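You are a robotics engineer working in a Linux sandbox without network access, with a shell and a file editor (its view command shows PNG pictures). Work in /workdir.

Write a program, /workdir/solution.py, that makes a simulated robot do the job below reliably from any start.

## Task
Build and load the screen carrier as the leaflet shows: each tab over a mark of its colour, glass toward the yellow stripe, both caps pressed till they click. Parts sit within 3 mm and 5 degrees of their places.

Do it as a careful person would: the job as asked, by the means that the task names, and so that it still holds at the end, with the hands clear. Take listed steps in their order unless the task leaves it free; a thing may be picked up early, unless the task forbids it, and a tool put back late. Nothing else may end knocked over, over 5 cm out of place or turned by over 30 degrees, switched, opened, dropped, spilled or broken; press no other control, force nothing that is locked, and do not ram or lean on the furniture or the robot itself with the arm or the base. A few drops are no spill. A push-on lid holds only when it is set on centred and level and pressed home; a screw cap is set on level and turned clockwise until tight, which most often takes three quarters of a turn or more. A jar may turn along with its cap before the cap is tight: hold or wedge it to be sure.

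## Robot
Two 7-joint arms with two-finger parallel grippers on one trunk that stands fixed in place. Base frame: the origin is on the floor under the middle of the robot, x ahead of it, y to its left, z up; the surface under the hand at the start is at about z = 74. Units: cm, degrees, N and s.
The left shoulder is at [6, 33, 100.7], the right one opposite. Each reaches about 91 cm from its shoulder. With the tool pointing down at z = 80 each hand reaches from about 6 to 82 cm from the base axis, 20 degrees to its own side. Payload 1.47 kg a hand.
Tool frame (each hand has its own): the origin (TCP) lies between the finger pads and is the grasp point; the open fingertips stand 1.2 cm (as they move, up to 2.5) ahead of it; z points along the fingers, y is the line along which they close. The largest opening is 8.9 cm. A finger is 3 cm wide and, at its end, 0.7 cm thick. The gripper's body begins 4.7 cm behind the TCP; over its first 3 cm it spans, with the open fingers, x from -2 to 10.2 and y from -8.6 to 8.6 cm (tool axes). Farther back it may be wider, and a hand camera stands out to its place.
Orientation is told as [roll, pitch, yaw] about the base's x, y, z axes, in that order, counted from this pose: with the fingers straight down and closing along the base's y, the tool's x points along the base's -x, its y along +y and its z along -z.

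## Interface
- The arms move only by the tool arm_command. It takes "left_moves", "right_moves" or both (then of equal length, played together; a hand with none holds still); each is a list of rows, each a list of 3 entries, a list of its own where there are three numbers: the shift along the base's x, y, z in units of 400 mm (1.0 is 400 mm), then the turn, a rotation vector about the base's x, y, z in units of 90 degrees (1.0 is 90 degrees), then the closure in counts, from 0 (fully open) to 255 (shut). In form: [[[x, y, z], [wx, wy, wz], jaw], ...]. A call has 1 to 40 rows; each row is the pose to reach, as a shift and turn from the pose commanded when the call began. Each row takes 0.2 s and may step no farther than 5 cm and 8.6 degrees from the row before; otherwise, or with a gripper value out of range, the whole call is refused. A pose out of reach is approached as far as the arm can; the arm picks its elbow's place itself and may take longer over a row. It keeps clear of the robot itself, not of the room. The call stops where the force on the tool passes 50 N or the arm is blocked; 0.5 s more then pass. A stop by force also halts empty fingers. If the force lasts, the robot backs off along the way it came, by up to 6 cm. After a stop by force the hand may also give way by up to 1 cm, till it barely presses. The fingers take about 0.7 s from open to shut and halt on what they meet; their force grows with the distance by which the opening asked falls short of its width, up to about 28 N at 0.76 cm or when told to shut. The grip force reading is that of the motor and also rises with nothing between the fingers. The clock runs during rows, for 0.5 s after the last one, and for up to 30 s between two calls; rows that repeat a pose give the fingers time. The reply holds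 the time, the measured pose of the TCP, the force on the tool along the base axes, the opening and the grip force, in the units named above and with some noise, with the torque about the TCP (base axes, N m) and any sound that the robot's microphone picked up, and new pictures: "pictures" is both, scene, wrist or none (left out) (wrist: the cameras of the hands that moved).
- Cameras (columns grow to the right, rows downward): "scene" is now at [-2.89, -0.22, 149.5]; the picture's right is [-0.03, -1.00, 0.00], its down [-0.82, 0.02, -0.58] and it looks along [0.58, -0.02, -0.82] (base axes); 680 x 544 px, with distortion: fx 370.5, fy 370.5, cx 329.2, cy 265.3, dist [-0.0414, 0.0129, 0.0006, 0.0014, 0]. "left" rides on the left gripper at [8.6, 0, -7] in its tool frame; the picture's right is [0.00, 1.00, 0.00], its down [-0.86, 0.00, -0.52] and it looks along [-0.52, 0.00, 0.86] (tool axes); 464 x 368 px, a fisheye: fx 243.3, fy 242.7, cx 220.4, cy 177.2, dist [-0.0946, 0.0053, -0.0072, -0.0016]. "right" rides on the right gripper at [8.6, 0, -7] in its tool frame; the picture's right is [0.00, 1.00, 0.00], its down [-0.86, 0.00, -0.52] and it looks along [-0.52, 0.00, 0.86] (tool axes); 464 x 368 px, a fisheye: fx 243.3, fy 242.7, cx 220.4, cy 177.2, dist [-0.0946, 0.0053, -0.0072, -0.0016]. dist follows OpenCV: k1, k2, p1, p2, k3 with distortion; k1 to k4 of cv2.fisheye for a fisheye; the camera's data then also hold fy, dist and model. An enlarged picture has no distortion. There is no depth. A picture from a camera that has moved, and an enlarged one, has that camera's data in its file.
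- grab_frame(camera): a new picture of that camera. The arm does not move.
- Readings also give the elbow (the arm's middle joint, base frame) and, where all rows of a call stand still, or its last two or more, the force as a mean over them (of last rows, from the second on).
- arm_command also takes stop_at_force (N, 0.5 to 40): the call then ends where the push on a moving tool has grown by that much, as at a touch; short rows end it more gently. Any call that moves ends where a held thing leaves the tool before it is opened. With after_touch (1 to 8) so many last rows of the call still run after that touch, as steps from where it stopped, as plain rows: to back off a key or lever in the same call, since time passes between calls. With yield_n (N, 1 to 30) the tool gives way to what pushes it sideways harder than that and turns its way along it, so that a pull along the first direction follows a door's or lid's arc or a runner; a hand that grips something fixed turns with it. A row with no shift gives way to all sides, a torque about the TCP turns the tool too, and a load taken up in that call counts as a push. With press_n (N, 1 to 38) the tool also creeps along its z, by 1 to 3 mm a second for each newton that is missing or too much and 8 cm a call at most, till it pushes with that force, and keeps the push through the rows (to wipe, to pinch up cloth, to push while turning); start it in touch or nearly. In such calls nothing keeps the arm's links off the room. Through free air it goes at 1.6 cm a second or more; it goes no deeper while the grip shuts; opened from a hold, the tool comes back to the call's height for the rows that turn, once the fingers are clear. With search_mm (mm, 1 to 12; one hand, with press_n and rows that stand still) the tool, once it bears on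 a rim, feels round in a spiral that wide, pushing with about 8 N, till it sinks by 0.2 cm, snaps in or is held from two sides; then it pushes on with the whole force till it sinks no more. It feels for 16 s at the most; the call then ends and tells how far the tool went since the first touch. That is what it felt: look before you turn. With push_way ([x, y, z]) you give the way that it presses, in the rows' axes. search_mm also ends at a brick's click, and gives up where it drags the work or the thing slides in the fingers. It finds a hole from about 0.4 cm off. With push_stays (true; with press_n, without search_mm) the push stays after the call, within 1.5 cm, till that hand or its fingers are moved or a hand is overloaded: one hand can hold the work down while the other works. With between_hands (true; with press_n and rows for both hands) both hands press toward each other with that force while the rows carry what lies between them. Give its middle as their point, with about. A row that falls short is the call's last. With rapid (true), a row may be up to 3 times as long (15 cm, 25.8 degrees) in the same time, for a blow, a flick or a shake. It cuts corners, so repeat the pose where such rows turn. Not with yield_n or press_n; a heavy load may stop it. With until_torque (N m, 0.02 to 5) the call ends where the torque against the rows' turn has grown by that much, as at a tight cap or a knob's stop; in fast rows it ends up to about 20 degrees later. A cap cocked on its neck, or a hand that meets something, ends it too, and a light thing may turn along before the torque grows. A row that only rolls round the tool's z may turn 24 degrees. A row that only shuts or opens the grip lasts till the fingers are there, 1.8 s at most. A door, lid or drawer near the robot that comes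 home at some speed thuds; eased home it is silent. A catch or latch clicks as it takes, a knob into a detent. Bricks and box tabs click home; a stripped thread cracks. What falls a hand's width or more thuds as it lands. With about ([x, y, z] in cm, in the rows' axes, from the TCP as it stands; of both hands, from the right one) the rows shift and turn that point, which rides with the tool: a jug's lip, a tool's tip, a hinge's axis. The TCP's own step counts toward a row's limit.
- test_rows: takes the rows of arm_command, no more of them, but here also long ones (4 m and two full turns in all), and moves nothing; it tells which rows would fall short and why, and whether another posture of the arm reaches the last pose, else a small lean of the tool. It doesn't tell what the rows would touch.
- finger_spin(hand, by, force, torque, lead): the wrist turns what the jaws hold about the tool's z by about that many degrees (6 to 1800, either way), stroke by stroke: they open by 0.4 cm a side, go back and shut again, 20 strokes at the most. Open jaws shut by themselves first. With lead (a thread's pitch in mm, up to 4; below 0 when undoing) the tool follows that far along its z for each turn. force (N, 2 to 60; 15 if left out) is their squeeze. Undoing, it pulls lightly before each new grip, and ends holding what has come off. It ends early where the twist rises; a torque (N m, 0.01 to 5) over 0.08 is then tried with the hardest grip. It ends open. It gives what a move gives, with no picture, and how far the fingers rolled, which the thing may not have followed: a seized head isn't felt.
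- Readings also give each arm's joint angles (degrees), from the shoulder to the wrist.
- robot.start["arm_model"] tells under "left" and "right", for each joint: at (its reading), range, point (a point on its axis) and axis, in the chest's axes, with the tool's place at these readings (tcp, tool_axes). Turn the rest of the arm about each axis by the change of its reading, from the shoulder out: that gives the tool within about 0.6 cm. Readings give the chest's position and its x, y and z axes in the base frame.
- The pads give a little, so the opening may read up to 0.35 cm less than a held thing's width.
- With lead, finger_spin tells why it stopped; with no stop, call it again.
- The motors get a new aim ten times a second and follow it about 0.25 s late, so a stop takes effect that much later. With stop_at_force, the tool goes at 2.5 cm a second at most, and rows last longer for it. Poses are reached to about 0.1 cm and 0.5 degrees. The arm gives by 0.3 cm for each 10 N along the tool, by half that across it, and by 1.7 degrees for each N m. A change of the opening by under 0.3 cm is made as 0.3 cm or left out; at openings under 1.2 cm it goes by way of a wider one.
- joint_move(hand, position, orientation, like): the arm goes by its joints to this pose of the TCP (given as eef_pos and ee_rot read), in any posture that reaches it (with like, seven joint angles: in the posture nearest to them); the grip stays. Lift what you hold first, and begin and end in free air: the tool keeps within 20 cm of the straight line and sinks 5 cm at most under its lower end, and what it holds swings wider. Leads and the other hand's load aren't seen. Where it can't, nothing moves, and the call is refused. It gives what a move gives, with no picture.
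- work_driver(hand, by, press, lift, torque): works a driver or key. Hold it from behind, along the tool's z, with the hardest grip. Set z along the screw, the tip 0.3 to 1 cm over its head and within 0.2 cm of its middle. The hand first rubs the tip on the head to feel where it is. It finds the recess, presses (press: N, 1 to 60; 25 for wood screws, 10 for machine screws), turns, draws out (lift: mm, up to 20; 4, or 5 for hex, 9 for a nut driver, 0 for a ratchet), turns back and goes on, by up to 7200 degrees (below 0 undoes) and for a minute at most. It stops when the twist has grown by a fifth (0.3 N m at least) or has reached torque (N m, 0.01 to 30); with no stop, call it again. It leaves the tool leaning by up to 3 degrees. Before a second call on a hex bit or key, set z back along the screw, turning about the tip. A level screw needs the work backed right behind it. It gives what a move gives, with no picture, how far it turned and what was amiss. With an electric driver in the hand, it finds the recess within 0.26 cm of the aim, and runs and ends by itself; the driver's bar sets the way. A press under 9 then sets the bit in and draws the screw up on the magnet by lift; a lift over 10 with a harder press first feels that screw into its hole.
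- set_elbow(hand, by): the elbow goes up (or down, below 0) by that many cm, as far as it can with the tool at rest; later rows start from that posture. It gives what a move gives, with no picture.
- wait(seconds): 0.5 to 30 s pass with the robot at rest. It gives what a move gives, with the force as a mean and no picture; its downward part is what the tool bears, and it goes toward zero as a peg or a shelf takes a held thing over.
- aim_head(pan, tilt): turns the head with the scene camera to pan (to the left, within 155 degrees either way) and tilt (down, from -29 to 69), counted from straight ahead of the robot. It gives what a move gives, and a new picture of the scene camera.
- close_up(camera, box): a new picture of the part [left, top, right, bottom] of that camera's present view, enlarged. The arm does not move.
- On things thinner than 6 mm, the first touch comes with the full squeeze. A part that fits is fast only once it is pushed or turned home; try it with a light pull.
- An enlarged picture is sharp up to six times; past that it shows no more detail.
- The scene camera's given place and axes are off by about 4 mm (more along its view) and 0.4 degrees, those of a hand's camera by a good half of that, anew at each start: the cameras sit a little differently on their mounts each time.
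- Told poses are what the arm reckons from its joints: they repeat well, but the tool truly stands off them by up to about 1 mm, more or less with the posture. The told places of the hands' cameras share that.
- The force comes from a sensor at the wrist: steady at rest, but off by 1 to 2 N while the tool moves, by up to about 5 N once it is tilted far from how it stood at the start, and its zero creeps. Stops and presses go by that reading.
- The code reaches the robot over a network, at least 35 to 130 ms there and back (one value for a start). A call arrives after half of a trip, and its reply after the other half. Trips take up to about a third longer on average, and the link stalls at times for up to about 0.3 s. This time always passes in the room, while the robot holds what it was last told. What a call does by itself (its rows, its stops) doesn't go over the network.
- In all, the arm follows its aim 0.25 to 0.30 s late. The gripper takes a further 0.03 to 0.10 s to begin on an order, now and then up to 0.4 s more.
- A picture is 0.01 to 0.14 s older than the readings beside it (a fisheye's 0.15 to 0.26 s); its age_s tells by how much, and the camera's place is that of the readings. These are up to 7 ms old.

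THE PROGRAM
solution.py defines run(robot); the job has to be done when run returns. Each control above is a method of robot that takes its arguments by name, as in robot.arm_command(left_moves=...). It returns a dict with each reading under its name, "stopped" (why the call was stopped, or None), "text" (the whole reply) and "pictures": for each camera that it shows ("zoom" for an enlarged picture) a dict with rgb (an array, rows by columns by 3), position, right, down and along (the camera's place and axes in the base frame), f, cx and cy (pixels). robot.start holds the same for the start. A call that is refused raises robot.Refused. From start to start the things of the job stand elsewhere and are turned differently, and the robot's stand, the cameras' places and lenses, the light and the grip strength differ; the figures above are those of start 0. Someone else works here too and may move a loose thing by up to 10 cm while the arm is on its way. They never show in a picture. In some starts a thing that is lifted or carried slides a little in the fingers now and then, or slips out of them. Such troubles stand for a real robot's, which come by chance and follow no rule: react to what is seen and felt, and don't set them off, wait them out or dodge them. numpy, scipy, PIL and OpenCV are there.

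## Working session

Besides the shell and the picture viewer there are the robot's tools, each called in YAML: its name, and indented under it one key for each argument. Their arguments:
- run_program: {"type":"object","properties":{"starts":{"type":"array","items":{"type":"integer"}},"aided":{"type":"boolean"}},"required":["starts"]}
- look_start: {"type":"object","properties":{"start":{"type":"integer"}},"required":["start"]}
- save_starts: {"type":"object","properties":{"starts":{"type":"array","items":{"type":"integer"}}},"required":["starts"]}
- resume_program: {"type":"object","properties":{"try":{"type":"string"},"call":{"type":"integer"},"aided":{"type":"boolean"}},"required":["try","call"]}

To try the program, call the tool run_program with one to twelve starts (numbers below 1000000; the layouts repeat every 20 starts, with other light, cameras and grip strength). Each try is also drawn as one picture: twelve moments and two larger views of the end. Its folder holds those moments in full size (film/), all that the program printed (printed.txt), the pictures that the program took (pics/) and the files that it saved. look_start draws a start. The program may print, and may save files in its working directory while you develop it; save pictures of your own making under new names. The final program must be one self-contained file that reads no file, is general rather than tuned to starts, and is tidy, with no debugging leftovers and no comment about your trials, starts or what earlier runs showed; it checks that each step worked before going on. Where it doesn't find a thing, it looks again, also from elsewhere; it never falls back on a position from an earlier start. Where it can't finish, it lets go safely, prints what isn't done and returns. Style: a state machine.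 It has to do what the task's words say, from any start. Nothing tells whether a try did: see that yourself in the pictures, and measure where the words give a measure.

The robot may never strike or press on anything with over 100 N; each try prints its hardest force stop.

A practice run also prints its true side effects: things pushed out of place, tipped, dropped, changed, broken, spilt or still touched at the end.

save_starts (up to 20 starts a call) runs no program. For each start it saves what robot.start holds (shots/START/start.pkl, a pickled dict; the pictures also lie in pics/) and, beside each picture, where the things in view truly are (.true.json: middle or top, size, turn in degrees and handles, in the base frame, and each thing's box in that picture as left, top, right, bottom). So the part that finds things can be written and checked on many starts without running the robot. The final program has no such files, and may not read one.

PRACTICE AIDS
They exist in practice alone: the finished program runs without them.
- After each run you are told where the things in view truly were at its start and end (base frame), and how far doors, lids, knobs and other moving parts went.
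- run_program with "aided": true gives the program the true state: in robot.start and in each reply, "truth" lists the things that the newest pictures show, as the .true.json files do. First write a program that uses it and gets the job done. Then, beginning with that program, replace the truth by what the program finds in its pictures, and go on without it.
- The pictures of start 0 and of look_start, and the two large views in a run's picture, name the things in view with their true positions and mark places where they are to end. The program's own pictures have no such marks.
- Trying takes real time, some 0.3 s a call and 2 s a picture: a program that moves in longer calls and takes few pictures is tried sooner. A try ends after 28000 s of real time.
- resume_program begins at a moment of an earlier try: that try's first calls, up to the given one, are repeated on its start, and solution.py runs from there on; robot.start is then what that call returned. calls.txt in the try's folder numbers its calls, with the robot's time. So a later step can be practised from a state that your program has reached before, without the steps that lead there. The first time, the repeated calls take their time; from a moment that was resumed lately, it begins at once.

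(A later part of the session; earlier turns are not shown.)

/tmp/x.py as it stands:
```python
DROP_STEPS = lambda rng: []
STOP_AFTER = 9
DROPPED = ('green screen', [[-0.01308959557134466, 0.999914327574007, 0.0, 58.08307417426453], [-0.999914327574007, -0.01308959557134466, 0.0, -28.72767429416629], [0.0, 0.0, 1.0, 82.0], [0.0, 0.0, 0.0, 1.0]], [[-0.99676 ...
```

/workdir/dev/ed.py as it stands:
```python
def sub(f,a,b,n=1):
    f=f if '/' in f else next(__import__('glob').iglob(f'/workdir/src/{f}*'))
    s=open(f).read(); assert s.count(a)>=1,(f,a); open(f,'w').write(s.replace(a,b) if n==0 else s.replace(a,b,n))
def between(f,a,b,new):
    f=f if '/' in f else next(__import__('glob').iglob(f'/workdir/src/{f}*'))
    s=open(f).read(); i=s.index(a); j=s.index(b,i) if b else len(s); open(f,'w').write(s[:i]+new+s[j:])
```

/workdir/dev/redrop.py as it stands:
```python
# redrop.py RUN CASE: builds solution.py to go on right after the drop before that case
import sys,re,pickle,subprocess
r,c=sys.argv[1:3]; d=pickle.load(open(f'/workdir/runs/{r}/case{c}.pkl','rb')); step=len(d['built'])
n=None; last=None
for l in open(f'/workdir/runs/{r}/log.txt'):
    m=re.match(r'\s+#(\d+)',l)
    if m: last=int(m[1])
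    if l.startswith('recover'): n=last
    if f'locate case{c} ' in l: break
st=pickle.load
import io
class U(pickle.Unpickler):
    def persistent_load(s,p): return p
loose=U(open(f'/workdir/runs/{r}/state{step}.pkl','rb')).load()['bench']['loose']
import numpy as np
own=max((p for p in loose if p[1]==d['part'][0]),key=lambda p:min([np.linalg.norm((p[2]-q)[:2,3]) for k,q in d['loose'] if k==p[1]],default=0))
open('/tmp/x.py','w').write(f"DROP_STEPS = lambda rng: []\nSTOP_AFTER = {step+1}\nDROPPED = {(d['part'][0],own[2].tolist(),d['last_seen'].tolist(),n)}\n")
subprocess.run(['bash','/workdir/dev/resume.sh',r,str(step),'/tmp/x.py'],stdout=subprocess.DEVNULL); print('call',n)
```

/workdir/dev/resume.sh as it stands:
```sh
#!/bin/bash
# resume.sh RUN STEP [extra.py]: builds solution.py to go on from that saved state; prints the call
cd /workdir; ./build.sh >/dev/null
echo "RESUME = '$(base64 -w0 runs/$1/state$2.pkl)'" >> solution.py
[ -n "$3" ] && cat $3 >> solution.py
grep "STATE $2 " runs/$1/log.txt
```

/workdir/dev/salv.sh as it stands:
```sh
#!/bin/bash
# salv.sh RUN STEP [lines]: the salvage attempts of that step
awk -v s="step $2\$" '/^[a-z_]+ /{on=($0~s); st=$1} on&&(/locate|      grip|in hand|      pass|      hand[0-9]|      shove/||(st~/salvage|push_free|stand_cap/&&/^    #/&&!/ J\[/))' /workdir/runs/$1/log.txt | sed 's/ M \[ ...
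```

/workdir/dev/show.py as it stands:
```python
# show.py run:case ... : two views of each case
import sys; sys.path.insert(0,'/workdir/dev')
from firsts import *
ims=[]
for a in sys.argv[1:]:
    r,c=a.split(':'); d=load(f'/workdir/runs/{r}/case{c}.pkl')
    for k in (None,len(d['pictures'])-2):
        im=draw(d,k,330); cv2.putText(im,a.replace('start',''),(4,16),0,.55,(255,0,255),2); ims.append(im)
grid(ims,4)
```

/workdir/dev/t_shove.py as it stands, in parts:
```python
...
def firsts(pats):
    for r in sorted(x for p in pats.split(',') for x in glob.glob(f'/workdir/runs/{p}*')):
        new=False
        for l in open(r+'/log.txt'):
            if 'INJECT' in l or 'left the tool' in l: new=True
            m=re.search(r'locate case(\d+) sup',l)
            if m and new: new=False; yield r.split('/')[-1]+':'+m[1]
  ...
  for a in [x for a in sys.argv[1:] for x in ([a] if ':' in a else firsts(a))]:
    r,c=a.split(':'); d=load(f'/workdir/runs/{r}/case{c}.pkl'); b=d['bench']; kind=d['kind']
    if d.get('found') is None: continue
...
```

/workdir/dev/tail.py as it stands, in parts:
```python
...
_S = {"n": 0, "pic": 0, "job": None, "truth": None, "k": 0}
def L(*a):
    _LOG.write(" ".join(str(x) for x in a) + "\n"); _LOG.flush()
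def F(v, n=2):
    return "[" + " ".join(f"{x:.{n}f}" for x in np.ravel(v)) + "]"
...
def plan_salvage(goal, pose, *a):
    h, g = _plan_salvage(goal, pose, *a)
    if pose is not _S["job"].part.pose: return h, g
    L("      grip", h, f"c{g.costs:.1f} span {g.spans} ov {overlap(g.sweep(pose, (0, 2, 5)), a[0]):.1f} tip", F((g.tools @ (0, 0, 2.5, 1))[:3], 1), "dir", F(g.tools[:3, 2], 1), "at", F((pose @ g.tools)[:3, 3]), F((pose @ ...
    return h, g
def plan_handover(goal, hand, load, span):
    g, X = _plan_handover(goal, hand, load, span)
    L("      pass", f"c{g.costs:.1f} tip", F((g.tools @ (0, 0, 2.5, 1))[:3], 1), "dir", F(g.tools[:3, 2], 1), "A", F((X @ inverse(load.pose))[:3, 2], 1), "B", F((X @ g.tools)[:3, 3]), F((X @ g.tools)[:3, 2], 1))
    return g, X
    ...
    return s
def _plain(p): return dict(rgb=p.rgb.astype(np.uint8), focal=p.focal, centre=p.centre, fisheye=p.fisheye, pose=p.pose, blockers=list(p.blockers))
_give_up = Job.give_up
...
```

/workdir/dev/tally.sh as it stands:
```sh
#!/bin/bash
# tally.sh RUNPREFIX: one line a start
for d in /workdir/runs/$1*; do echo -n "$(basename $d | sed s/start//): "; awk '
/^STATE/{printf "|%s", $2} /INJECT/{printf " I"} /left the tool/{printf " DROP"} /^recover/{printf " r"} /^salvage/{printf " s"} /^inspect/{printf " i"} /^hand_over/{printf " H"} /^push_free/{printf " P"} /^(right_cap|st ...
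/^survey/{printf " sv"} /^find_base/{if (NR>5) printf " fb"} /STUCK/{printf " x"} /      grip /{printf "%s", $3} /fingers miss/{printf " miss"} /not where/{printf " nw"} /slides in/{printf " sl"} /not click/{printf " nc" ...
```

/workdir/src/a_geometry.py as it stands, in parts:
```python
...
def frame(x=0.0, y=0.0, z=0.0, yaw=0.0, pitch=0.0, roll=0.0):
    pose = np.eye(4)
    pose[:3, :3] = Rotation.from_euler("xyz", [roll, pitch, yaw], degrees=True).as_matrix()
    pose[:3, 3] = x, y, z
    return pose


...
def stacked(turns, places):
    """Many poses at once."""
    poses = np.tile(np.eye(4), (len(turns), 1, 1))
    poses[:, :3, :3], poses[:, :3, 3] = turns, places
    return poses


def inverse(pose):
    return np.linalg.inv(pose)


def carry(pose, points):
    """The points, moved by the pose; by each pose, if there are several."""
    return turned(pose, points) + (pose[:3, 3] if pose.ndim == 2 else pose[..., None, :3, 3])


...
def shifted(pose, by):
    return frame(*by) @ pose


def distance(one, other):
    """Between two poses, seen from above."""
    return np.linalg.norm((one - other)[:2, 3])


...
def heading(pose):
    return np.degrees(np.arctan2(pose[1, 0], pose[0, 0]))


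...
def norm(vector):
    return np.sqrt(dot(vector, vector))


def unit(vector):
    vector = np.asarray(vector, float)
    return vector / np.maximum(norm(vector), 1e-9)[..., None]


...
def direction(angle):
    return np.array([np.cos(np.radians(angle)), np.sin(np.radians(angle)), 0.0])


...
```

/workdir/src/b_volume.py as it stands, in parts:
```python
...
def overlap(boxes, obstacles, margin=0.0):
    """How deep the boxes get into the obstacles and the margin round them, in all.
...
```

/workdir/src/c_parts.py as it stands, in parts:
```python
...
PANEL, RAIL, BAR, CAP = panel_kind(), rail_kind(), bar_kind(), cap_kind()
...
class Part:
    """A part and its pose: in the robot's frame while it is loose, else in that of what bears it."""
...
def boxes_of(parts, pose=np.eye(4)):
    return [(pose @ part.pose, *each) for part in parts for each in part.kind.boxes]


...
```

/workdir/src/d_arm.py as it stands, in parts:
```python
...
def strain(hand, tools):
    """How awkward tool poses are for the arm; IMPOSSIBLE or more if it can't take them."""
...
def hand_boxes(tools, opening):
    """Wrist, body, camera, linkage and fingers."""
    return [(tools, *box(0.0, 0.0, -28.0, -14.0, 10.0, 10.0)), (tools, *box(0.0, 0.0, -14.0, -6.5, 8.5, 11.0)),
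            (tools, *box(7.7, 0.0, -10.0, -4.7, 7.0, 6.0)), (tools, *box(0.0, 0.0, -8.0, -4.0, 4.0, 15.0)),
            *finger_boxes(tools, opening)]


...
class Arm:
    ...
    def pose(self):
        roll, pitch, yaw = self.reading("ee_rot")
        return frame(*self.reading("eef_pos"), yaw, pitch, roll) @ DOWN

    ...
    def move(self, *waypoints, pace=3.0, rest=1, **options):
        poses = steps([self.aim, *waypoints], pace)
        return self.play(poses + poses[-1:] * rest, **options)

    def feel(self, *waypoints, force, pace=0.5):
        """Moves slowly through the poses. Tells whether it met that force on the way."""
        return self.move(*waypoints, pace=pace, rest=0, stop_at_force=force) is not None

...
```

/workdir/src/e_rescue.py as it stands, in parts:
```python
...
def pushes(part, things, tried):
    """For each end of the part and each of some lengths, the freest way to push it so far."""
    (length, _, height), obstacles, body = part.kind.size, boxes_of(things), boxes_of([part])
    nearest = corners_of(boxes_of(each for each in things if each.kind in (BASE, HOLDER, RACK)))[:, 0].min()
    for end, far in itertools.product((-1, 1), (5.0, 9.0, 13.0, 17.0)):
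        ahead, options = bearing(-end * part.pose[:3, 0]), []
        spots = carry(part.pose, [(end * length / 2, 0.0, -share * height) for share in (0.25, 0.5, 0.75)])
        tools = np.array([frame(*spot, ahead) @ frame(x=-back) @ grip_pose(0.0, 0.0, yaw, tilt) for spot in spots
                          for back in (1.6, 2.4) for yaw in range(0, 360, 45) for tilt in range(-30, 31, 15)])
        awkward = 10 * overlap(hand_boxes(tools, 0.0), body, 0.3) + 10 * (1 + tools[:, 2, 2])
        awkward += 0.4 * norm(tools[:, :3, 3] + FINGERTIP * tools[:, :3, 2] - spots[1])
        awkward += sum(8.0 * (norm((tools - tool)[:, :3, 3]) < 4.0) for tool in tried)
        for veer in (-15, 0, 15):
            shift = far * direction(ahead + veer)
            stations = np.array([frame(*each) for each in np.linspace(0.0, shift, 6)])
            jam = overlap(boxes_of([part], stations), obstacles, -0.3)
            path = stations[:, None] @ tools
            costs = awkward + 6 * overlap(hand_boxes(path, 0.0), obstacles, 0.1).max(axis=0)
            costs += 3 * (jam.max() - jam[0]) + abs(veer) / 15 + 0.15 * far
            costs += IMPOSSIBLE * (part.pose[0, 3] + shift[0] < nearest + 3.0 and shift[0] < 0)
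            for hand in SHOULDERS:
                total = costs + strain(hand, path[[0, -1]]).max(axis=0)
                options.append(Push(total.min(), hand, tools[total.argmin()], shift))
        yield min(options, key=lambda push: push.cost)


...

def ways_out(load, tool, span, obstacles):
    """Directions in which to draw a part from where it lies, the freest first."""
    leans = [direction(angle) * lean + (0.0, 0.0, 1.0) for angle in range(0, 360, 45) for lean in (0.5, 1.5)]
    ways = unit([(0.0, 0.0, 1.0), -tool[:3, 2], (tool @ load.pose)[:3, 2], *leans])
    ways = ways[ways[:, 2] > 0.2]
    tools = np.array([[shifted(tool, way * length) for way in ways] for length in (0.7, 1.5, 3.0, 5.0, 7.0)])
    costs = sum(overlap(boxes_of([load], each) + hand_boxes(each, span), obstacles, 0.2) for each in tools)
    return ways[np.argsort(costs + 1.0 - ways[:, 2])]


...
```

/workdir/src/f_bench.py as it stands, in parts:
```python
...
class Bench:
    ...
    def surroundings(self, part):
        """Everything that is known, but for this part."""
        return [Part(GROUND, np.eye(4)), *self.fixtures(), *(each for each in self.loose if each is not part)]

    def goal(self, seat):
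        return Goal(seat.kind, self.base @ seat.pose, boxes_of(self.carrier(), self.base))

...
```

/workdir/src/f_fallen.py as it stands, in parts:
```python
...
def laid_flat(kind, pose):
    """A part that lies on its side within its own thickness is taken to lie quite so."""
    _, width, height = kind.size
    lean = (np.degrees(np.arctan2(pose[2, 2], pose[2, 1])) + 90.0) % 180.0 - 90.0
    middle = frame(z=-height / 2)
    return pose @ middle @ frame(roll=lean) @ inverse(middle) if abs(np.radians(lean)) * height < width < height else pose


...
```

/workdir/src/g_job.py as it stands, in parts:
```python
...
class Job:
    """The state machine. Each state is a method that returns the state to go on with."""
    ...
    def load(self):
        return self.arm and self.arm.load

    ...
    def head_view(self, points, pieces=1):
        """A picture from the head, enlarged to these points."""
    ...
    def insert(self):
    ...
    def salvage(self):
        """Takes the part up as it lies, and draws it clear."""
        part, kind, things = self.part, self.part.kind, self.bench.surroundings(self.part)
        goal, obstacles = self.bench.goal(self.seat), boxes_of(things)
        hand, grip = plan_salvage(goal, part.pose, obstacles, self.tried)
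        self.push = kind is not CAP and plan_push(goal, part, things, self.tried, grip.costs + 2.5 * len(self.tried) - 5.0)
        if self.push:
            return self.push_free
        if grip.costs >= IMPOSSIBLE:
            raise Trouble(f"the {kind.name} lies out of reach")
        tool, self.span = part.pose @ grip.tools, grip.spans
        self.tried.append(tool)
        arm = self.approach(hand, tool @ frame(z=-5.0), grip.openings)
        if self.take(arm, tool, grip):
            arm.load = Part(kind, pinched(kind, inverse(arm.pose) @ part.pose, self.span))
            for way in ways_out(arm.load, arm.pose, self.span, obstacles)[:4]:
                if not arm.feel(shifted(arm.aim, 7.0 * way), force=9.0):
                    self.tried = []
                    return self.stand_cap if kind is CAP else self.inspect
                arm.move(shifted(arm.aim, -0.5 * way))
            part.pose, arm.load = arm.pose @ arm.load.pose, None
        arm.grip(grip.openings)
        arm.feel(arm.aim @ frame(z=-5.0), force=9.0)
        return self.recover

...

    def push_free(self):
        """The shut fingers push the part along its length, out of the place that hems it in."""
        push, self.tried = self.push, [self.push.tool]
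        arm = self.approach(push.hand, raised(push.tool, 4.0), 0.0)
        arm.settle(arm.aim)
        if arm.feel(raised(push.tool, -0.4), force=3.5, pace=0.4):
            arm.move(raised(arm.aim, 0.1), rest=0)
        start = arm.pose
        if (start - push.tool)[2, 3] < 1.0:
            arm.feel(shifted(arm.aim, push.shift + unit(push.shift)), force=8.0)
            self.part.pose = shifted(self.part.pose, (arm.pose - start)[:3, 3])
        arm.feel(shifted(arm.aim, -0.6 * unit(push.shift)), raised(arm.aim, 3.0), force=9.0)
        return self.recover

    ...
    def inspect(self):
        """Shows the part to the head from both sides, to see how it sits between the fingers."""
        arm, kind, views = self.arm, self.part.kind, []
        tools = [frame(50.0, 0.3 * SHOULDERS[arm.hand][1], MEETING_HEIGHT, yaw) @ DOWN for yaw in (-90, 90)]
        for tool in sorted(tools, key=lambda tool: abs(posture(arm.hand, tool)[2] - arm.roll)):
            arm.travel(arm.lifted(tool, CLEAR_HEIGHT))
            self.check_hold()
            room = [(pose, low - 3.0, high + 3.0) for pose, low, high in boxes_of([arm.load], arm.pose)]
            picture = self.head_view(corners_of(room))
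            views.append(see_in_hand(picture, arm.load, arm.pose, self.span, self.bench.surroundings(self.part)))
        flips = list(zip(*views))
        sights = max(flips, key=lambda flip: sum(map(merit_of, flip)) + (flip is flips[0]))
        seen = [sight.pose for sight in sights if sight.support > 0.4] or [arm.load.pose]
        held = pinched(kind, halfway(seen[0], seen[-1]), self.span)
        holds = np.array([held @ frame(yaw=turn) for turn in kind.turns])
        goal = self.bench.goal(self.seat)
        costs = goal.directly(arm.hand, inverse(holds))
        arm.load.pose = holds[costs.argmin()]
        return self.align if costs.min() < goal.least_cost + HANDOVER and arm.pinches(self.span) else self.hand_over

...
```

```bash
cd /workdir && export OMP_NUM_THREADS=1 OPENBLAS_NUM_THREADS=1 && bash dev/tally.sh 034; bash dev/salv.sh 034_start60 8 22; python dev/redrop.py 031_start66 1;  python dev/redrop.py 031_start64 2; python dev/redrop.py 031_start62 3; python dev/redrop.py 028_start48 1;  python dev/redrop.py 031_start66 1
```

```text
034_60:  r sc63.9 P r sc51.6 P r sc59.2 P r GIVE UP the green screen is lost from sight
 locate case1 sup 0.75 of 402 at [52.4 -14.5 80.5 -177.0 0.1 27.6] truth [-0.10 0.04 0.11] tilt 29 own 28
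 grip left c63.9 span 0.3 ov 5.3 tip [-5.0 -0.3 -1.2] dir [0.0 -0.4 -0.9] at [57.45 -14.46 81.77] [0.0 -0.0 -1.0]
 shove right c12.6 [63.6 -16.1 80.0 138.0 -15.0 0.0] [-5 -2 0]
 #275 r n9 [63.60 -16.16 84.04] [-0.2 -14.9 138.0] F [0.2 0.1 0.9] o 0.0 
 #278 r n9 [57.83 -18.04 82.59] [-0.2 -14.9 138.0] F [0.2 0.2 0.8] o 0.0 saf9.0 
 locate case2 sup 0.70 of 422 at [51.2 -14.5 80.2 -173.8 -0.1 32.6] truth [-0.06 0.07 0.06] tilt 34 own 33
 grip right c51.6 span 0.3 ov 3.7 tip [7.4 -0.1 -3.7] dir [-0.9 -0.4 -0.3] at [41.91 -17.88 78.31] [0.8 0.2 -0.5]
 shove right c6.7 [40.9 -18.3 79.9 -83.8 15.0 0.0] [9 1 0]
 #290 r n9 [43.12 -18.18 82.50] [-0.5 14.9 -83.8] F [-0.2 0.3 0.8] o 0.0 saf9.0 
 locate case3 sup 0.63 of 440 at [51.7 -14.5 80.1 -172.8 0.1 32.9] truth [-0.08 0 0.17] tilt 34 own 33
 grip right c59.2 span 0.3 ov 4.0 tip [7.4 -0.1 -3.7] dir [-0.9 -0.4 -0.3] at [42.54 -17.97 78.23] [0.8 0.3 -0.5]
 shove right c11.2 [62.6 -15.8 79.8 -82.8 15.0 0.0] [-13 -2 0]
 #301 r n1 [62.59 -15.76 83.89] [0.1 15.1 -82.6] F [-0.2 0.3 0.7] o 0.0 
 #304 r n9 [48.91 -17.63 82.52] [0.4 15.1 -82.8] F [3.7 -1.1 1.0] o 0.0 saf9.0 
 locate case4 sup 0.30 of 1032 at [35.0 -7.8 84.1 -106.2 -1.2 -54.9] truth [5.39 10.15 5.93] tilt 37 own 55
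 locate case5 sup 0.18 of 1548 at [54.6 -12.7 83.4 -100.5 7.0 -48.6] truth [5.70 -4.44 -9.81] tilt 37 own 49
 locate case6 sup 0.42 of 285 at [37.2 -7.6 80.0 -97.6 17.3 -50.6] truth [7.55 3.33 6.89] tilt 37 own 53
 locate case7 sup 0.21 of 1440 at [34.6 -3.7 80.0 -108.4 7.3 -156.7] truth [9.17 -8.72 8.11] tilt 37 own 156
 locate case8 sup 0.39 of 291 at [37.4 -7.6 79.5 -108.0 -4.6 -79.9] truth [6.03 3.48 8.68] tilt 37 own 80
 locate case9 sup 0.33 of 1488 at [34.9 -3.9 83.2 -105.9 -0.2 -20.2] truth [9.28 10.71 0.96] tilt 37 own 20
call 142
call 167
call 221
call 308
call 142
```

```bash
cd /workdir && sed -i 's/&&!\/ J\\\[\/))/\&\&(!\/ J\\[\/||\/stop_at\/)))/; s/s\/ t\[0-9\]\* \/ \/;/s\/ t[0-9]* \/ \/; s\/J\\[[^]]*\\]\/\/;/' dev/salv.sh && bash dev/salv.sh 034_start60 8 28 | grep "saf\|shove"; export OMP_NUM_THREADS=1; python dev/show.py 034_start60:1 034_start60:2 034_start60:3 034_start60:4
```

```text
 shove right c12.6 [63.6 -16.1 80.0 138.0 -15.0 0.0] [-5 -2 0]
 #276 r n12 [63.60 -16.18 79.61] [-0.2 -15.0 138.0] F [0.2 0.2 1.0] o 0.0 saf3.5 
 #277 r n12 [57.80 -17.99 79.60] [-0.2 -14.9 138.0] F [0.2 0.3 0.9] o 0.0 saf8.0 
 #278 r n9 [57.83 -18.04 82.59] [-0.2 -14.9 138.0] F [0.2 0.2 0.8] o 0.0 saf9.0 
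 shove right c6.7 [40.9 -18.3 79.9 -83.8 15.0 0.0] [9 1 0]
 #288 r n12 [40.90 -18.38 79.53] [-0.2 14.9 -83.8] F [0.1 0.2 1.0] o 0.0 saf3.5 
 #289 r n20 [43.17 -18.07 79.48] [-0.5 14.9 -83.8] F [-0.2 0.0 1.1] o 0.0 saf8.0 row 7 : STOP
 #290 r n9 [43.12 -18.18 82.50] [-0.5 14.9 -83.8] F [-0.2 0.3 0.8] o 0.0 saf9.0 
 shove right c11.2 [62.6 -15.8 79.8 -82.8 15.0 0.0] [-13 -2 0]
 #302 r n12 [62.55 -15.74 79.42] [0.1 15.1 -82.6] F [-0.3 0.2 1.2] o 0.0 saf3.5 
 #303 r n29 [48.79 -17.55 79.41] [0.1 15.1 -82.7] F [1.9 -0.6 0.5] o 0.0 saf8.0 
 #304 r n9 [48.91 -17.63 82.52] [0.4 15.1 -82.8] F [3.7 -1.1 1.0] o 0.0 saf9.0 
```

View /workdir/view/a.png

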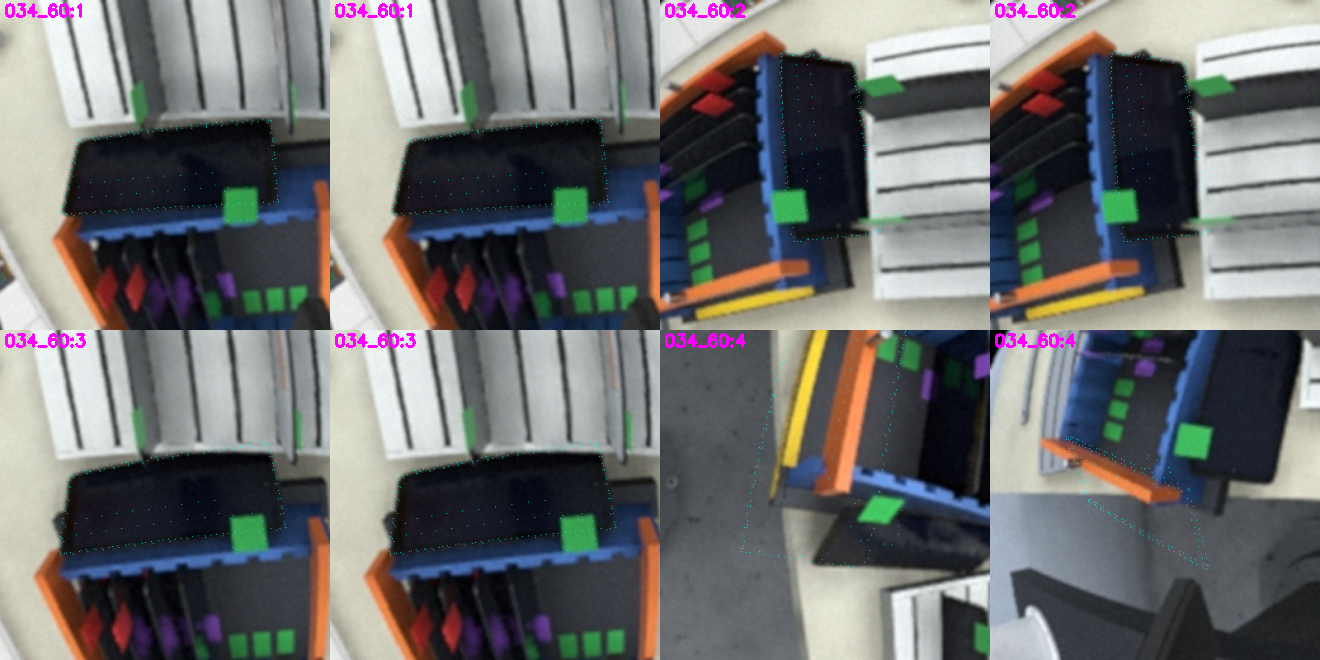

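```bash
cd /workdir && export OMP_NUM_THREADS=1 OPENBLAS_NUM_THREADS=1 && cat > /tmp/e.py <<'E'
import sys; sys.path.insert(0,'/workdir/dev')
from ed import *
sub('e_rescue','for back in (1.6, 2.4) for yaw in range(0, 360, 45) for tilt','for back in (1.6, 2.4) for yaw in range(0, 360, 90) for tilt')
sub('e_rescue','''10 * (1 + tools[:, 2, 2])
''','''10 * (1 + tools[:, 2, 2])
        awkward += 1.5 * np.abs(tools[:, :3, 0] @ direction(ahead))
''')
sub('e_rescue','np.linspace(0.0, shift, 6)])','np.linspace(0.0, shift, int(far))])')
sub('e_rescue','''            costs = awkward + 6 * overlap(hand_boxes(path, 0.0), obstacles, 0.1).max(axis=0)
            costs += 3 * (jam.max() - jam[0])''','''            costs = awkward + 30 * overlap(hand_boxes(path, 0.0), obstacles, 0.1).max(axis=0)
            costs += 40 * (jam.max() - jam[0])''')
sub('e_rescue','for veer in (-15, 0, 15):','for veer in (-20, -10, 0, 10, 20):')
sub('g_job','unit(push.shift)), force=8.0)','unit(push.shift)), force=2.0, pace=0.3)')
E
python /tmp/e.py; python dev/t_shove.py 031_start60:3 031_start66:1 031_start64:2 031_start62:3 028_start48:1 022_start5:4 022_start5:1;  python dev/redrop.py 031_start66 1
```

```text
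031_60:3 green s c68.9 sp0.3 [-5.0 -0.3 -1.2] [0.0 -0.4 -0.9] 1s SHOVE 23.6 right [42 -17 80 -87 15 0] [9 0 0] 7s
031_66:1 purple  c49.5 sp0.3 [7.8 0.1 -3.7] [-0.7 -0.3 -0.6] 1s SHOVE 21.7 right [67 -19 79 -88 0 0] [-5 -1 0] 8s
031_64:2 purple  c83.4 sp0.3 [-7.4 -0.1 -3.7] [0.9 -0.4 -0.3] 1s SHOVE 12.8 right [72 -18 78 -77 15 -0] [-9 -2 0] 8s
031_62:3 purple  c13.7 sp0.3 [-5.0 -0.3 -1.2] [0.0 -0.4 -0.9] 1s 
028_48:1 green s c57.7 sp7.4 [-6.3 -0.0 -3.7] [0.5 -0.9 -0.0] 1s SHOVE 9.7 left [62 -14 79 7 -30 -0] [1 -5 0] 6s
022_5:4 cross r c55.2 sp3.5 [-8.5 0.5 -1.8] [0.0 1.0 -0.0] 1s SHOVE 50.5 left [50 13 79 78 0 0] [5 1 0] 5s
022_5:1 side pa c15.0 sp1.1 [-6.8 0.3 -5.4] [-0.0 0.4 0.9] 1s SHOVE 10.1 left [46 25 83 95 30 0] [5 0 0] 6s
call 142
```

```bash
cd /workdir && export OMP_NUM_THREADS=1 OPENBLAS_NUM_THREADS=1 && cat > /tmp/e.py <<'E'
import sys; sys.path.insert(0,'/workdir/dev')
from ed import *
sub('e_rescue','''    for end, far in itertools''','''    middle = frame(*carry(part.pose, (0.0, 0.0, -height / 2)), heading(part.pose))
    swerves = np.array([middle @ frame(y=aside, yaw=yaw) @ inverse(middle) for aside in (0, -0.5, 0.5) for yaw in (0, -6, 6)])
    for end, far in itertools''')
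sub('e_rescue','jam = overlap(boxes_of([part], stations), obstacles, -0.3)','jam = overlap(boxes_of([part], stations[:, None] @ swerves), obstacles, -0.2).min(axis=1)')
E
python /tmp/e.py; python dev/t_shove.py 031_start60:3 031_start66:1 031_start64:2 031_start62:3 028_start48:1 022_start5:4 022_start5:1;  python dev/redrop.py 031_start66 1
```

```text
031_60:3 green s c68.9 sp0.3 [-5.0 -0.3 -1.2] [0.0 -0.4 -0.9] 1s SHOVE 23.6 right [42 -17 80 -87 15 0] [9 0 0] 6s
031_66:1 purple  c49.5 sp0.3 [7.8 0.1 -3.7] [-0.7 -0.3 -0.6] 1s SHOVE 18.9 right [66 -22 78 -88 15 -0] [-13 -0 0] 8s
031_64:2 purple  c83.4 sp0.3 [-7.4 -0.1 -3.7] [0.9 -0.4 -0.3] 1s SHOVE 11.8 right [72 -18 78 -77 15 -0] [-9 -2 0] 8s
031_62:3 purple  c13.7 sp0.3 [-5.0 -0.3 -1.2] [0.0 -0.4 -0.9] 1s 
028_48:1 green s c57.7 sp7.4 [-6.3 -0.0 -3.7] [0.5 -0.9 -0.0] 1s SHOVE 9.7 left [62 -14 79 7 -30 -0] [1 -5 0] 6s
022_5:4 cross r c55.2 sp3.5 [-8.5 0.5 -1.8] [0.0 1.0 -0.0] 1s SHOVE 49.4 left [50 13 79 78 0 0] [5 1 0] 5s
022_5:1 side pa c15.0 sp1.1 [-6.8 0.3 -5.4] [-0.0 0.4 0.9] 1s SHOVE 10.1 left [46 25 83 95 30 0] [5 0 0] 7s
call 142
```

resume_program:
  try: "031_start66"
  call: 142
  aided: true

```text
start 66: the program ran to its end; ended at 546 s after 89 calls; force stops 0; side effects: none; picture: runs/035_start66/film.png
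truly, at the start (base frame, cm): carrier base middle [55.2, -6.8, 74.8], turned 102.0 degrees; ribbed side panel middle [49.7, 21.2, 77.8], turned -88.0 degrees; notched cross rail middle [50.0, 14.0, 77.3], turned 2.0 degrees; ribbed side panel middle [49.9, 17.4, 77.8], turned -88.0 degrees; notched cross rail middle [50.2, 10.2, 77.3], turned 2.0 degrees; keeper bar middle [55.3, 35.5, 74.5], turned 68.0 degrees; green-tabbed screen middle [62.6, -33.4, 78.9], turned -88.0 degrees; green-tabbed screen middle [54.0, -33.7, 78.9], turned -88.0 degrees; green-tabbed screen middle [68.4, -33.3, 78.9], turned 92.0 degrees; purple-tabbed screen middle [51.1, -33.8, 79.0], turned -88.0 degrees; purple-tabbed screen middle [59.7, -33.5, 79.0], turned 92.0 degrees; red-tabbed screen middle [56.9, -33.6, 79.1], turned -88.0 degrees; red-tabbed screen middle [65.5, -33.3, 79.1], turned -88.0 degrees; locking cap middle [53.8, -57.8, 74.8], turned -48.0 degrees; locking cap middle [45.2, -27.6, 74.8], turned 120.0 degrees; slotted screen holder middle [59.7, -33.5, 75.1], turned -88.0 degrees
truly, at the end (base frame, cm): carrier base middle [55.2, -6.8, 74.8], turned 102.0 degrees; ribbed side panel middle [53.4, 1.3, 77.9], turned -78.0 degrees; notched cross rail middle [64.3, -4.8, 82.6], turned 102.0 degrees; ribbed side panel middle [56.9, -15.0, 77.9], turned 102.0 degrees; notched cross rail middle [46.3, -8.5, 83.2], turned -75.0 degrees; keeper bar middle [55.3, 35.5, 74.5], turned 68.0 degrees; green-tabbed screen middle [62.6, -33.5, 78.9], turned -88.0 degrees; green-tabbed screen middle [53.9, -33.8, 78.9], turned -88.0 degrees; green-tabbed screen middle [68.4, -33.3, 78.9], turned 92.0 degrees; purple-tabbed screen middle [52.8, -7.4, 80.0], turned 102.0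 degrees; purple-tabbed screen middle [59.7, -33.6, 79.0], turned 92.0 degrees; red-tabbed screen middle [50.4, -7.9, 80.1], turned 102.0 degrees; red-tabbed screen middle [48.1, -8.4, 80.1], turned 102.0 degrees; locking cap middle [53.8, -57.8, 74.8], turned -48.0 degrees; locking cap middle [45.2, -27.6, 74.8], turned 120.0 degrees; slotted screen holder middle [59.7, -33.6, 75.1], turned -88.0 degrees
again: 6 the purple screen cannot be taken up again
again: 6 the purple screen cannot be taken up again
again: 6 the hands cannot pass the purple screen on
again: 6 the hands cannot pass the purple screen on
again: 6 the hands cannot pass the purple screen on
```

```bash
cd /workdir && export OMP_NUM_THREADS=1 OPENBLAS_NUM_THREADS=1 && bash dev/tally.sh 035; bash dev/salv.sh 035_start66 6 26; python dev/redrop.py 031_start64 2
```

```text
035_66:  r sc49.6 P r sc8.0 i H i H i H i|7
 locate case1 sup 0.82 of 380 at [56.0 -17.9 77.2 -178.5 -0.5 64.7] truth [-0.09 0.03 0.10] tilt 65 own 65
 grip right c49.6 span 0.3 ov 3.1 tip [7.8 0.1 -3.7] dir [-0.7 -0.3 -0.6] at [46.45 -20.47 77.23] [0.7 -0.4 -0.6]
 shove right c19.6 [65.8 -21.6 78.3 -88.5 15.0 0.0] [-13 -0 0]
 #154 r n12 [65.81 -21.59 77.90] [-0.1 14.8 -88.6] F [0.0 0.3 0.0] o 0.0 saf3.5 
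 #155 r n40 [60.83 -21.77 77.89] [-0.1 14.9 -88.6] F [0.4 0.4 -0.1] o 0.0 saf2.0 row 19 : STOP
 #156 r n9 [60.83 -21.80 80.87] [-0.1 14.9 -88.6] F [0.1 0.3 -0.2] o 0.0 saf9.0 
 locate case2 sup 0.73 of 450 at [51.4 -18.5 78.1 -176.8 -0.3 56.4] truth [-0.12 0.04 0.01] tilt 57 own 56
 grip right c8.0 span 0.3 ov 0.0 tip [6.7 0.0 -1.2] dir [-0.3 0.0 -0.9] at [43.76 -17.99 78.78] [0.4 -0.8 -0.5]
 #170 r n13 [43.74 -18.04 78.70] [-57.7 -10.8 19.9] F [-0.4 0.4 0.6] o 1.57 saf3.5 
 #171 r n2 [43.76 -18.05 78.74] [-57.8 -10.7 19.9] F [-0.2 -1.7 1.2] o 0.29 
 #172 r n15 [40.70 -17.97 85.02] [-57.6 -10.8 20.0] F [-0.1 0.5 -0.1] o 0.29 saf9.0 
 hand1 0.67/117 moved [-0.1 0.0 -0.2 -0.3 0.3 -0.3] truth [-0.08 0 0.09] 0.3
 hand2 0.68/262 moved [-0.2 0.1 -0.2 -0.2 -0.3 0.8] truth [0.08 -0.15 0.18] 0.1
 in hand [7.7 0.0 1.3 180.0 -20.0 0.0] truth [0.04 -0.06 0.16] -0.0 -> hand_over
 pass c0.7 tip [0.0 0.0 -1.7] dir [0.0 0.0 -1.0] A [0.2 0.2 -1.0] B [53.84 0.13 106.77] [0.2 -0.2 -1.0]
 hand3 0.67/260 moved [-0.1 0.1 0.0 -0.4 -0.4 0.8] truth [0.04 -0.16 0.12] 0.4
 hand4 0.65/117 moved [0.1 0.0 0.0 -0.3 0.3 -0.2] truth [-0.05 0.04 0.10] 0.6
 in hand [7.7 -0.0 1.2 180.0 -20.0 0.0] truth [0 0.05 0.11] 0.4 -> hand_over
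 pass c0.7 tip [0.0 0.0 -1.7] dir [0.0 0.0 -1.0] A [0.2 0.2 -1.0] B [53.84 0.13 106.77] [0.2 -0.2 -1.0]
 hand5 0.64/272 moved [-0.1 0.1 -0.1 -0.4 -0.6 0.7] truth [0.09 -0.15 0.19] 0.2
 hand6 0.69/116 moved [-0.1 -0.1 -0.1 0.5 -0.3 -0.1] truth [0.17 0.19 0.19] -0.4
 in hand [7.8 0.0 1.3 180.0 -20.4 0.0] truth [0.14 0.07 0.15] 0.1 -> hand_over
 pass c0.7 tip [0.0 0.0 -1.7] dir [0.0 0.0 -1.0] A [0.2 0.2 -1.0] B [53.84 0.13 106.77] [0.2 -0.2 -1.0]
 hand7 0.64/248 moved [0.1 0.1 0.1 -0.4 -0.1 0.7] truth [0.05 -0.17 0.18] 0.6
 hand8 0.83/114 moved [0.2 -0.1 -0.0 -0.1 0.5 -0.6] truth [-0.11 0.12 0.27] -0.1
 in hand [-0.1 -0.0 0.8 -0.0 -0.5 0.0] truth [-0.04 0.01 0.22] -0.2 -> align
call 167
```

```bash
cd /workdir && awk '/^hand_over/{n++; on=(n==1||n==3)} /^inspect/{on=0} on' runs/035_start66/log.txt | sed 's/ M \[[^]]*\]//; s/ t[0-9]* / /; s/J\[[^]]*\]//; s/  */ /g; s/(.*hand): force changed.*/STOP/' | cut -c1-150 | head -24; python - <<'E'
import pickle
for c in ('case1','case2','hand1'):
    d=pickle.load(open(f'/workdir/runs/035_start66/{c}.pkl','rb')); T=d['truth']
    for t in (T[max(T)] if isinstance(T,dict) else T):
        if 'rail' in t['name'] and t['centre'][0]<50: print(c,t['centre'],t['yaw'],t['tilt'])
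E
```

```text
hand_over purple screen step 6
 pass c0.7 tip [0.0 0.0 -1.7] dir [0.0 0.0 -1.0] A [0.2 0.2 -1.0] B [53.84 0.13 106.77] [0.2 -0.2 -1.0]
 #180 r n7 [54.48 -7.31 108.62] [-10.4 -8.5 99.0] F [-0.2 0.4 -0.5] o 0.29 
 #181 set_elbow {'hand': 'left', 'by': 20.0} [36.00 56.96 101.97] 
 #182 l n24 [51.46 2.15 118.25] [10.4 -11.3 -84.6] F [0.0 0.1 -0.4] o 2.3 
 #183 l n30 [53.51 0.38 108.51] [10.4 -11.5 -84.6] F [0.1 0.3 0.0] o 2.3 {'stop_at_force': 3.5} row 28 STOP
 #184 l n2 [53.52 0.40 108.48] [10.4 -11.4 -84.6] F [-0.2 0.8 0.4] o 2.3 
 #185 l n9 [51.07 2.51 120.05] [10.4 -11.3 -84.6] F [0.2 0.3 -0.4] o 2.3 
 #186 l n24 [35.98 56.98 101.97] [-0.2 -0.2 -140.0] F [-0.2 0.0 -0.2] o 2.3 
!! AGAIN the hands cannot pass the purple screen on
hand_over purple screen step 6
 pass c0.7 tip [0.0 0.0 -1.7] dir [0.0 0.0 -1.0] A [0.2 0.2 -1.0] B [53.84 0.13 106.77] [0.2 -0.2 -1.0]
 #208 r n22 [54.47 -7.80 108.25] [-10.8 -7.5 106.9] F [0.0 0.4 -0.6] o 0.29 
 #209 r n4 [54.65 -7.66 108.34] [-10.2 -9.3 99.0] F [0.0 0.4 -0.8] o 0.29 
 #210 l n24 [51.68 1.93 118.05] [10.3 -10.7 -84.5] F [0.3 -0.2 -0.3] o 2.3 
 #211 l n31 [54.03 -0.13 106.43] [10.3 -10.8 -84.5] F [0.0 0.8 0.0] o 2.3 {'stop_at_force': 3.5} 
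 #212 l n2 [54.01 -0.14 106.43] [10.3 -11.0 -84.6] F [-0.7 0.4 -0.3] o 0.29 
 #213 r n2 [54.67 -7.67 108.36] [-10.1 -9.1 99.0] F [-0.4 -0.9 -0.4] o 2.27 
 #214 r n10 [52.77 -9.89 120.01] [-10.3 -9.0 99.1] F [-0.2 0.2 -0.3] o 2.27 
 #215 r n22 [36.12 -57.26 101.67] [0.1 0.2 139.9] F [0.0 0.1 -0.4] o 2.27 
!! AGAIN the hands cannot pass the purple screen on
case1 [45.9, -8.8, 82.6] -78.0 0
case2 [45.9, -8.7, 82.6] -78.0 0
hand1 [46.3, -8.5, 83.2] -75.0 4
```

```bash
cd /workdir && export OMP_NUM_THREADS=1 OPENBLAS_NUM_THREADS=1 && cat > /tmp/e.py <<'E'
import sys; sys.path.insert(0,'/workdir/dev')
from ed import *
between('e_rescue','def ways_out','def plan_handover','''def ways_out(hand, load, tool, span, things):
    """Ways to draw a part from where it lies, the freest first: each along a line and then straight up."""
    part = tool @ load.pose
    leans = [direction(angle) * lean + (0.0, 0.0, 1.0) for angle in range(0, 360, 45) for lean in (0.5, 1.5, 5.0)]
    lines = unit([(0.0, 0.0, 1.0), -tool[:3, 2], part[:3, 2], *(side * part[:3, 0] + (0, 0, 0.05) for side in (-1, 1)), *leans])
    shifts = np.array([line * length for line in lines[lines[:, 2] > 0.0] for length in (2.0, 5.0, 9.0, 14.0)])
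    rises = np.maximum(1.0, 8.0 - shifts[:, 2:]) * (0.0, 0.0, 1.0)
    shares = np.linspace(0.1, 1.0, 10)[:, None, None]
    path = np.concatenate([shares * shifts, shifts + shares * rises])
    tools = stacked([tool[:3, :3]] * path[..., 0].size, tool[:3, 3] + path.reshape(-1, 3)).reshape(*path.shape[:2], 4, 4)
    moving = boxes_of([load], tools) + hand_boxes(tools, span)
    costs = overlap(moving, boxes_of(things), 0.1).sum(axis=0) + strain(hand, tools).max(axis=0) + 0.1 * norm(shifts * (1, 1, 0))
    costs += 5 * overlap(moving, boxes_of(thing for thing in things if thing.kind is RAIL), 0.3).sum(axis=0)
    return [(shifted(tool, shifts[k]), shifted(tool, shifts[k] + rises[k])) for k in np.argsort(costs)]


''')
between('g_job','            for way in ways_out','            part.pose, arm.load = arm.pose @','''            start = arm.aim
            for way in ways_out(hand, arm.load, start, self.span, things)[:12:3]:
                if not arm.feel(*way, force=5.0):
                    self.tried = []
                    return self.stand_cap if kind is CAP else self.inspect
                arm.feel(*way[:int(distance(arm.aim, way[0]) < 0.3)], start, force=9.0)
''')
sub('g_job','''        goal, obstacles = self.bench.goal(self.seat), boxes_of(things)
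        hand, grip = plan_salvage(goal, part.pose, obstacles, self.tried)''','''        goal = self.bench.goal(self.seat)
        hand, grip = plan_salvage(goal, part.pose, boxes_of(things), self.tried)''')
sub('/workdir/dev/tail.py','def _plain(p)','''_take = Job.take
def take(arm, tool, grip):
    r = _take(arm, tool, grip); j = _S["job"]
    if not r:
        L("      MISS")
        if j.load: j.head_view(tool[:3, 3] + np.array([(0, -14, -8), (0, 14, 18)]))
    return r
Job.take = staticmethod(take)
_ways_out = ways_out
def ways_out(hand, load, tool, *a):
    w = _ways_out(hand, load, tool, *a); L("      shove ways", *[F((x[0] - tool)[:3, 3], 1) for x in w[:12:3]]); return w
def _plain(p)''')
E
python /tmp/e.py; cat > /tmp/t.py <<'E'
import sys; sys.path.insert(0,'/workdir/dev')
from t_shove import *
for a in [x for a in sys.argv[1:] for x in ([a] if ':' in a else firsts(a))]:
    r,c=a.split(':'); d=load(f'/workdir/runs/{r}/case{c}.pkl'); b=d['bench']; kind=d['kind']
    part=Part(kind,laid_flat(kind,d['found'])); things=b.surroundings(None); goal=b.goal(Part(kind,d['seat'][1]))
    h,g=plan_salvage(goal,part.pose,boxes_of(things),[]); tool=part.pose@g.tools; t=time.time()
    if g.costs<20: print(a.replace('start',''),f'c{g.costs:.0f}',*[F((w[0]-tool)[:3,3],0) for w in ways_out(h,Part(kind,inverse(g.holds)),tool,g.spans,things)[:12:3]],f'{time.time()-t:.1f}s')
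E
python /tmp/t.py 035_start66:2 031
```

```text
035_66:2 c8 [-14 -1 1] [-9 -0 0] [0 -6 13] [-6 0 13] 0.2s
031_60:1 c0 [0 0 14] [0 0 9] [-4 4 13] [-4 -4 13] 0.2s
031_60:2 c0 [0 0 14] [-2 -2 4] [-3 -3 8] [-3 -3 3] 0.2s
031_61:1 c9 [0 0 14] [-4 -1 8] [4 -4 13] [-2 -1 5] 0.2s
031_61:2 c8 [0 0 14] [0 0 9] [0 4 8] [3 -8 11] 0.2s
031_61:3 c11 [-2 -3 14] [3 -3 8] [-2 -2 4] [4 -4 13] 0.2s
031_62:1 c0 [0 0 14] [0 0 9] [4 4 13] [0 6 13] 0.1s
031_62:2 c0 [0 0 14] [6 0 13] [-4 0 8] [0 0 2] 0.2s
031_62:3 c14 [0 0 14] [0 -6 13] [-5 -0 13] [4 0 8] 0.2s
031_63:1 c6 [-3 -3 8] [3 -3 8] [-6 0 13] [-2 -2 4] 0.2s
031_64:1 c9 [-4 0 8] [-4 4 13] [4 4 13] [-4 -4 13] 0.2s
031_65:1 c0 [0 0 5] [-1 -2 5] [2 2 4] [0 -2 4] 0.2s
031_65:2 c10 [0 0 14] [-1 0 9] [0 2 4] [-2 -2 4] 0.2s
031_65:3 c3 [0 0 14] [-4 -4 13] [-4 4 13] [0 6 13] 0.2s
031_67:1 c11 [0 0 14] [0 -0 9] [-4 -4 13] [0 -4 8] 0.2s
031_67:10 c7 [0 0 5] [1 -1 5] [0 -2 4] [2 -3 14] 0.2s
031_67:11 c10 [0 6 13] [-3 3 8] [-6 7 11] [-2 2 4] 0.2s
031_67:12 c8 [0 6 13] [1 4 3] [-8 8 8] [0 12 8] 0.2s
```

```bash
cd /workdir && export OMP_NUM_THREADS=1 OPENBLAS_NUM_THREADS=1 && cat > /tmp/e.py <<'E'
import sys; sys.path.insert(0,'/workdir/dev')
from ed import *
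between('e_rescue','def ways_out','def plan_handover','''def ways_out(arm, span, things):
    """Ways to draw the load from where it lies, the freest first: each a shift along a line and one straight up."""
    tool, part = arm.aim, arm.aim @ arm.load.pose
    leans = [direction(angle) * lean + (0.0, 0.0, 1.0) for angle in range(0, 360, 45) for lean in (0.5, 1.5, 5.0)]
    lengthwise = [side * part[:3, 0] + (0.0, 0.0, 0.05) for side in (-1, 1)]
    lines = unit([(0.0, 0.0, 1.0), -tool[:3, 2], part[:3, 2], *lengthwise, *leans])
    ways = np.array([(line * length, (0.0, 0.0, max(1.0, 8.0 - line[2] * length)))
                     for line in lines[lines[:, 2] > 0.0] for length in (2.0, 5.0, 9.0, 14.0)])
    costs = 0.1 * norm(ways).sum(axis=1)
    rails = boxes_of(thing for thing in things if thing.kind is RAIL)   # they come off the panels at a touch
    for leg, share in itertools.product((0, 1), np.linspace(0.1, 1.0, 10)):
        tools = stacked([tool[:3, :3]] * len(ways), tool[:3, 3] + leg * ways[:, 0] + share * ways[:, leg])
        moving = boxes_of([arm.load], tools) + hand_boxes(tools, span)
        clash = overlap(moving, boxes_of(things), 0.1) + 5 * overlap(moving, rails, 0.3)
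        costs += 0.1 * norm(ways[:, leg]) * (clash + 0.1 * strain(arm.hand, tools))
    return ways[np.argsort(costs)]


''')
between('g_job','            start = arm.aim\n','            part.pose, arm.load = arm.pose @','''            if any(self.draw_out(ways_out(arm, self.span, things)[choice]) for choice in (0, 3, 6, 9)):
                self.tried = []
                return self.stand_cap if kind is CAP else self.inspect
''')
sub('g_job','    def push_free','''    def draw_out(self, shifts):
        """Tells whether the load came all the way without catching on something."""
        for shift in shifts:
            if self.arm.feel(shifted(self.arm.aim, shift), force=7.0):
                self.arm.move(shifted(self.arm.aim, -0.5 * unit(shift)))
                return False
        return True

    def push_free''')
between('/workdir/dev/tail.py','def ways_out(','def _plain(p)','''def ways_out(*a):
    w = _ways_out(*a); L("      shove ways", *[F(x[0], 0) for x in w[:12:3]]); return w
''')
E
python /tmp/e.py; sed -i 's/(w\[0\]-tool)\[:3,3\]/w[0]/; s/ways_out(h,Part(kind,inverse(g.holds)),tool,g.spans,things)/ways_out(type("A",(),dict(hand=h,load=Part(kind,inverse(g.holds)),aim=tool)),g.spans,things)/' /tmp/t.py; python /tmp/t.py 035_start66:2 031 | cut -c1-60 | paste - -; python dev/redrop.py 031_start66 1
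```

```text
035_66:2 c8 [-14 -1 1] [-9 -0 0] [-0 -1 2] [-14 0 3] 0.5s	031_60:1 c0 [0 0 9] [0 0 5] [0 0 14] [0 4 8] 0.4s
031_60:2 c0 [-2 0 4] [-1 0 2] [-1 -1 2] [-4 0 8] 0.4s	031_61:1 c9 [-0 -4 8] [-2 -1 5] [0 0 9] [-4 -4 13] 0.5s
031_61:2 c8 [0 0 14] [-1 0 2] [-2 0 4] [-1 -1 2] 0.5s	031_61:3 c11 [2 -2 4] [-0 -1 2] [-1 -1 2] [-0 -4 8] 0.5s
031_62:1 c0 [0 0 5] [0 0 9] [3 3 8] [0 4 8] 0.3s	031_62:2 c0 [0 0 5] [1 0 2] [-1 0 2] [-4 0 8] 0.5s
031_62:3 c14 [0 0 9] [3 -3 8] [-0 -6 13] [-0 -4 8] 0.4s	031_63:1 c6 [-2 0 4] [-2 -2 4] [3 -3 8] [-1 -1 1] 0.4s
031_64:1 c9 [-2 0 4] [-1 0 2] [-2 2 4] [0 2 4] 0.4s	031_65:1 c0 [0 0 5] [-1 -2 5] [-2 2 4] [-0 -2 4] 0.3s
031_65:2 c10 [0 0 5] [-0 0 2] [0 1 2] [1 -1 2] 0.4s	031_65:3 c3 [-0 -6 13] [-4 -4 13] [0 0 9] [6 0 13] 0.5s
031_67:1 c11 [0 0 9] [0 -0 5] [-3 3 8] [-0 -4 8] 0.3s	031_67:10 c7 [0 0 5] [-0 -2 4] [2 2 4] [-4 0 8] 0.3s
031_67:11 c10 [0 6 13] [1 1 2] [0 2 4] [1 3 4] 0.4s	031_67:12 c8 [0 4 8] [2 6 6] [-3 3 3] [-4 4 13] 0.4s
call 142
```

resume_program:
  try: "031_start66"
  call: 142
  aided: true

```text
start 66: the program ran to its end; ended at 519 s after 76 calls; force stops 0; side effects: none; picture: runs/036_start66/film.png
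truly, at the start (base frame, cm): carrier base middle [55.2, -6.8, 74.8], turned 102.0 degrees; ribbed side panel middle [49.7, 21.2, 77.8], turned -88.0 degrees; notched cross rail middle [50.0, 14.0, 77.3], turned 2.0 degrees; ribbed side panel middle [49.9, 17.4, 77.8], turned -88.0 degrees; notched cross rail middle [50.2, 10.2, 77.3], turned 2.0 degrees; keeper bar middle [55.3, 35.5, 74.5], turned 68.0 degrees; green-tabbed screen middle [62.6, -33.4, 78.9], turned -88.0 degrees; green-tabbed screen middle [54.0, -33.7, 78.9], turned -88.0 degrees; green-tabbed screen middle [68.4, -33.3, 78.9], turned 92.0 degrees; purple-tabbed screen middle [51.1, -33.8, 79.0], turned -88.0 degrees; purple-tabbed screen middle [59.7, -33.5, 79.0], turned 92.0 degrees; red-tabbed screen middle [56.9, -33.6, 79.1], turned -88.0 degrees; red-tabbed screen middle [65.5, -33.3, 79.1], turned -88.0 degrees; locking cap middle [53.8, -57.8, 74.8], turned -48.0 degrees; locking cap middle [45.2, -27.6, 74.8], turned 120.0 degrees; slotted screen holder middle [59.7, -33.5, 75.1], turned -88.0 degrees
truly, at the end (base frame, cm): carrier base middle [55.2, -6.8, 74.8], turned 102.0 degrees; ribbed side panel middle [53.4, 1.3, 77.9], turned -78.0 degrees; notched cross rail middle [64.3, -4.8, 82.6], turned 102.0 degrees; ribbed side panel middle [56.9, -15.0, 77.9], turned 102.0 degrees; notched cross rail middle [45.9, -8.8, 82.6], turned -78.0 degrees; keeper bar middle [55.3, 35.5, 74.5], turned 68.0 degrees; green-tabbed screen middle [62.6, -33.8, 78.9], turned -86.0 degrees; green-tabbed screen middle [53.9, -34.4, 78.9], turned -86.0 degrees; green-tabbed screen middle [68.4, -33.5, 78.9], turned 94.0 degrees; purple-tabbed screen middle [52.8, -7.3, 80.0], turned 102.0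 degrees; purple-tabbed screen middle [59.7, -34.0, 79.0], turned 94.0 degrees; red-tabbed screen middle [50.4, -7.8, 80.1], turned 102.0 degrees; red-tabbed screen middle [48.1, -8.3, 80.1], turned 102.0 degrees; locking cap middle [53.8, -57.8, 74.8], turned -48.0 degrees; locking cap middle [45.2, -27.6, 74.8], turned 120.0 degrees; slotted panel holder middle [50.0, 15.9, 74.7], turned -88.0 degrees
again: 6 the purple screen cannot be taken up again
again: 6 the purple screen cannot be taken up again
again: 6 the purple screen cannot be taken up again
again: 6 the hands cannot pass the purple screen on
```

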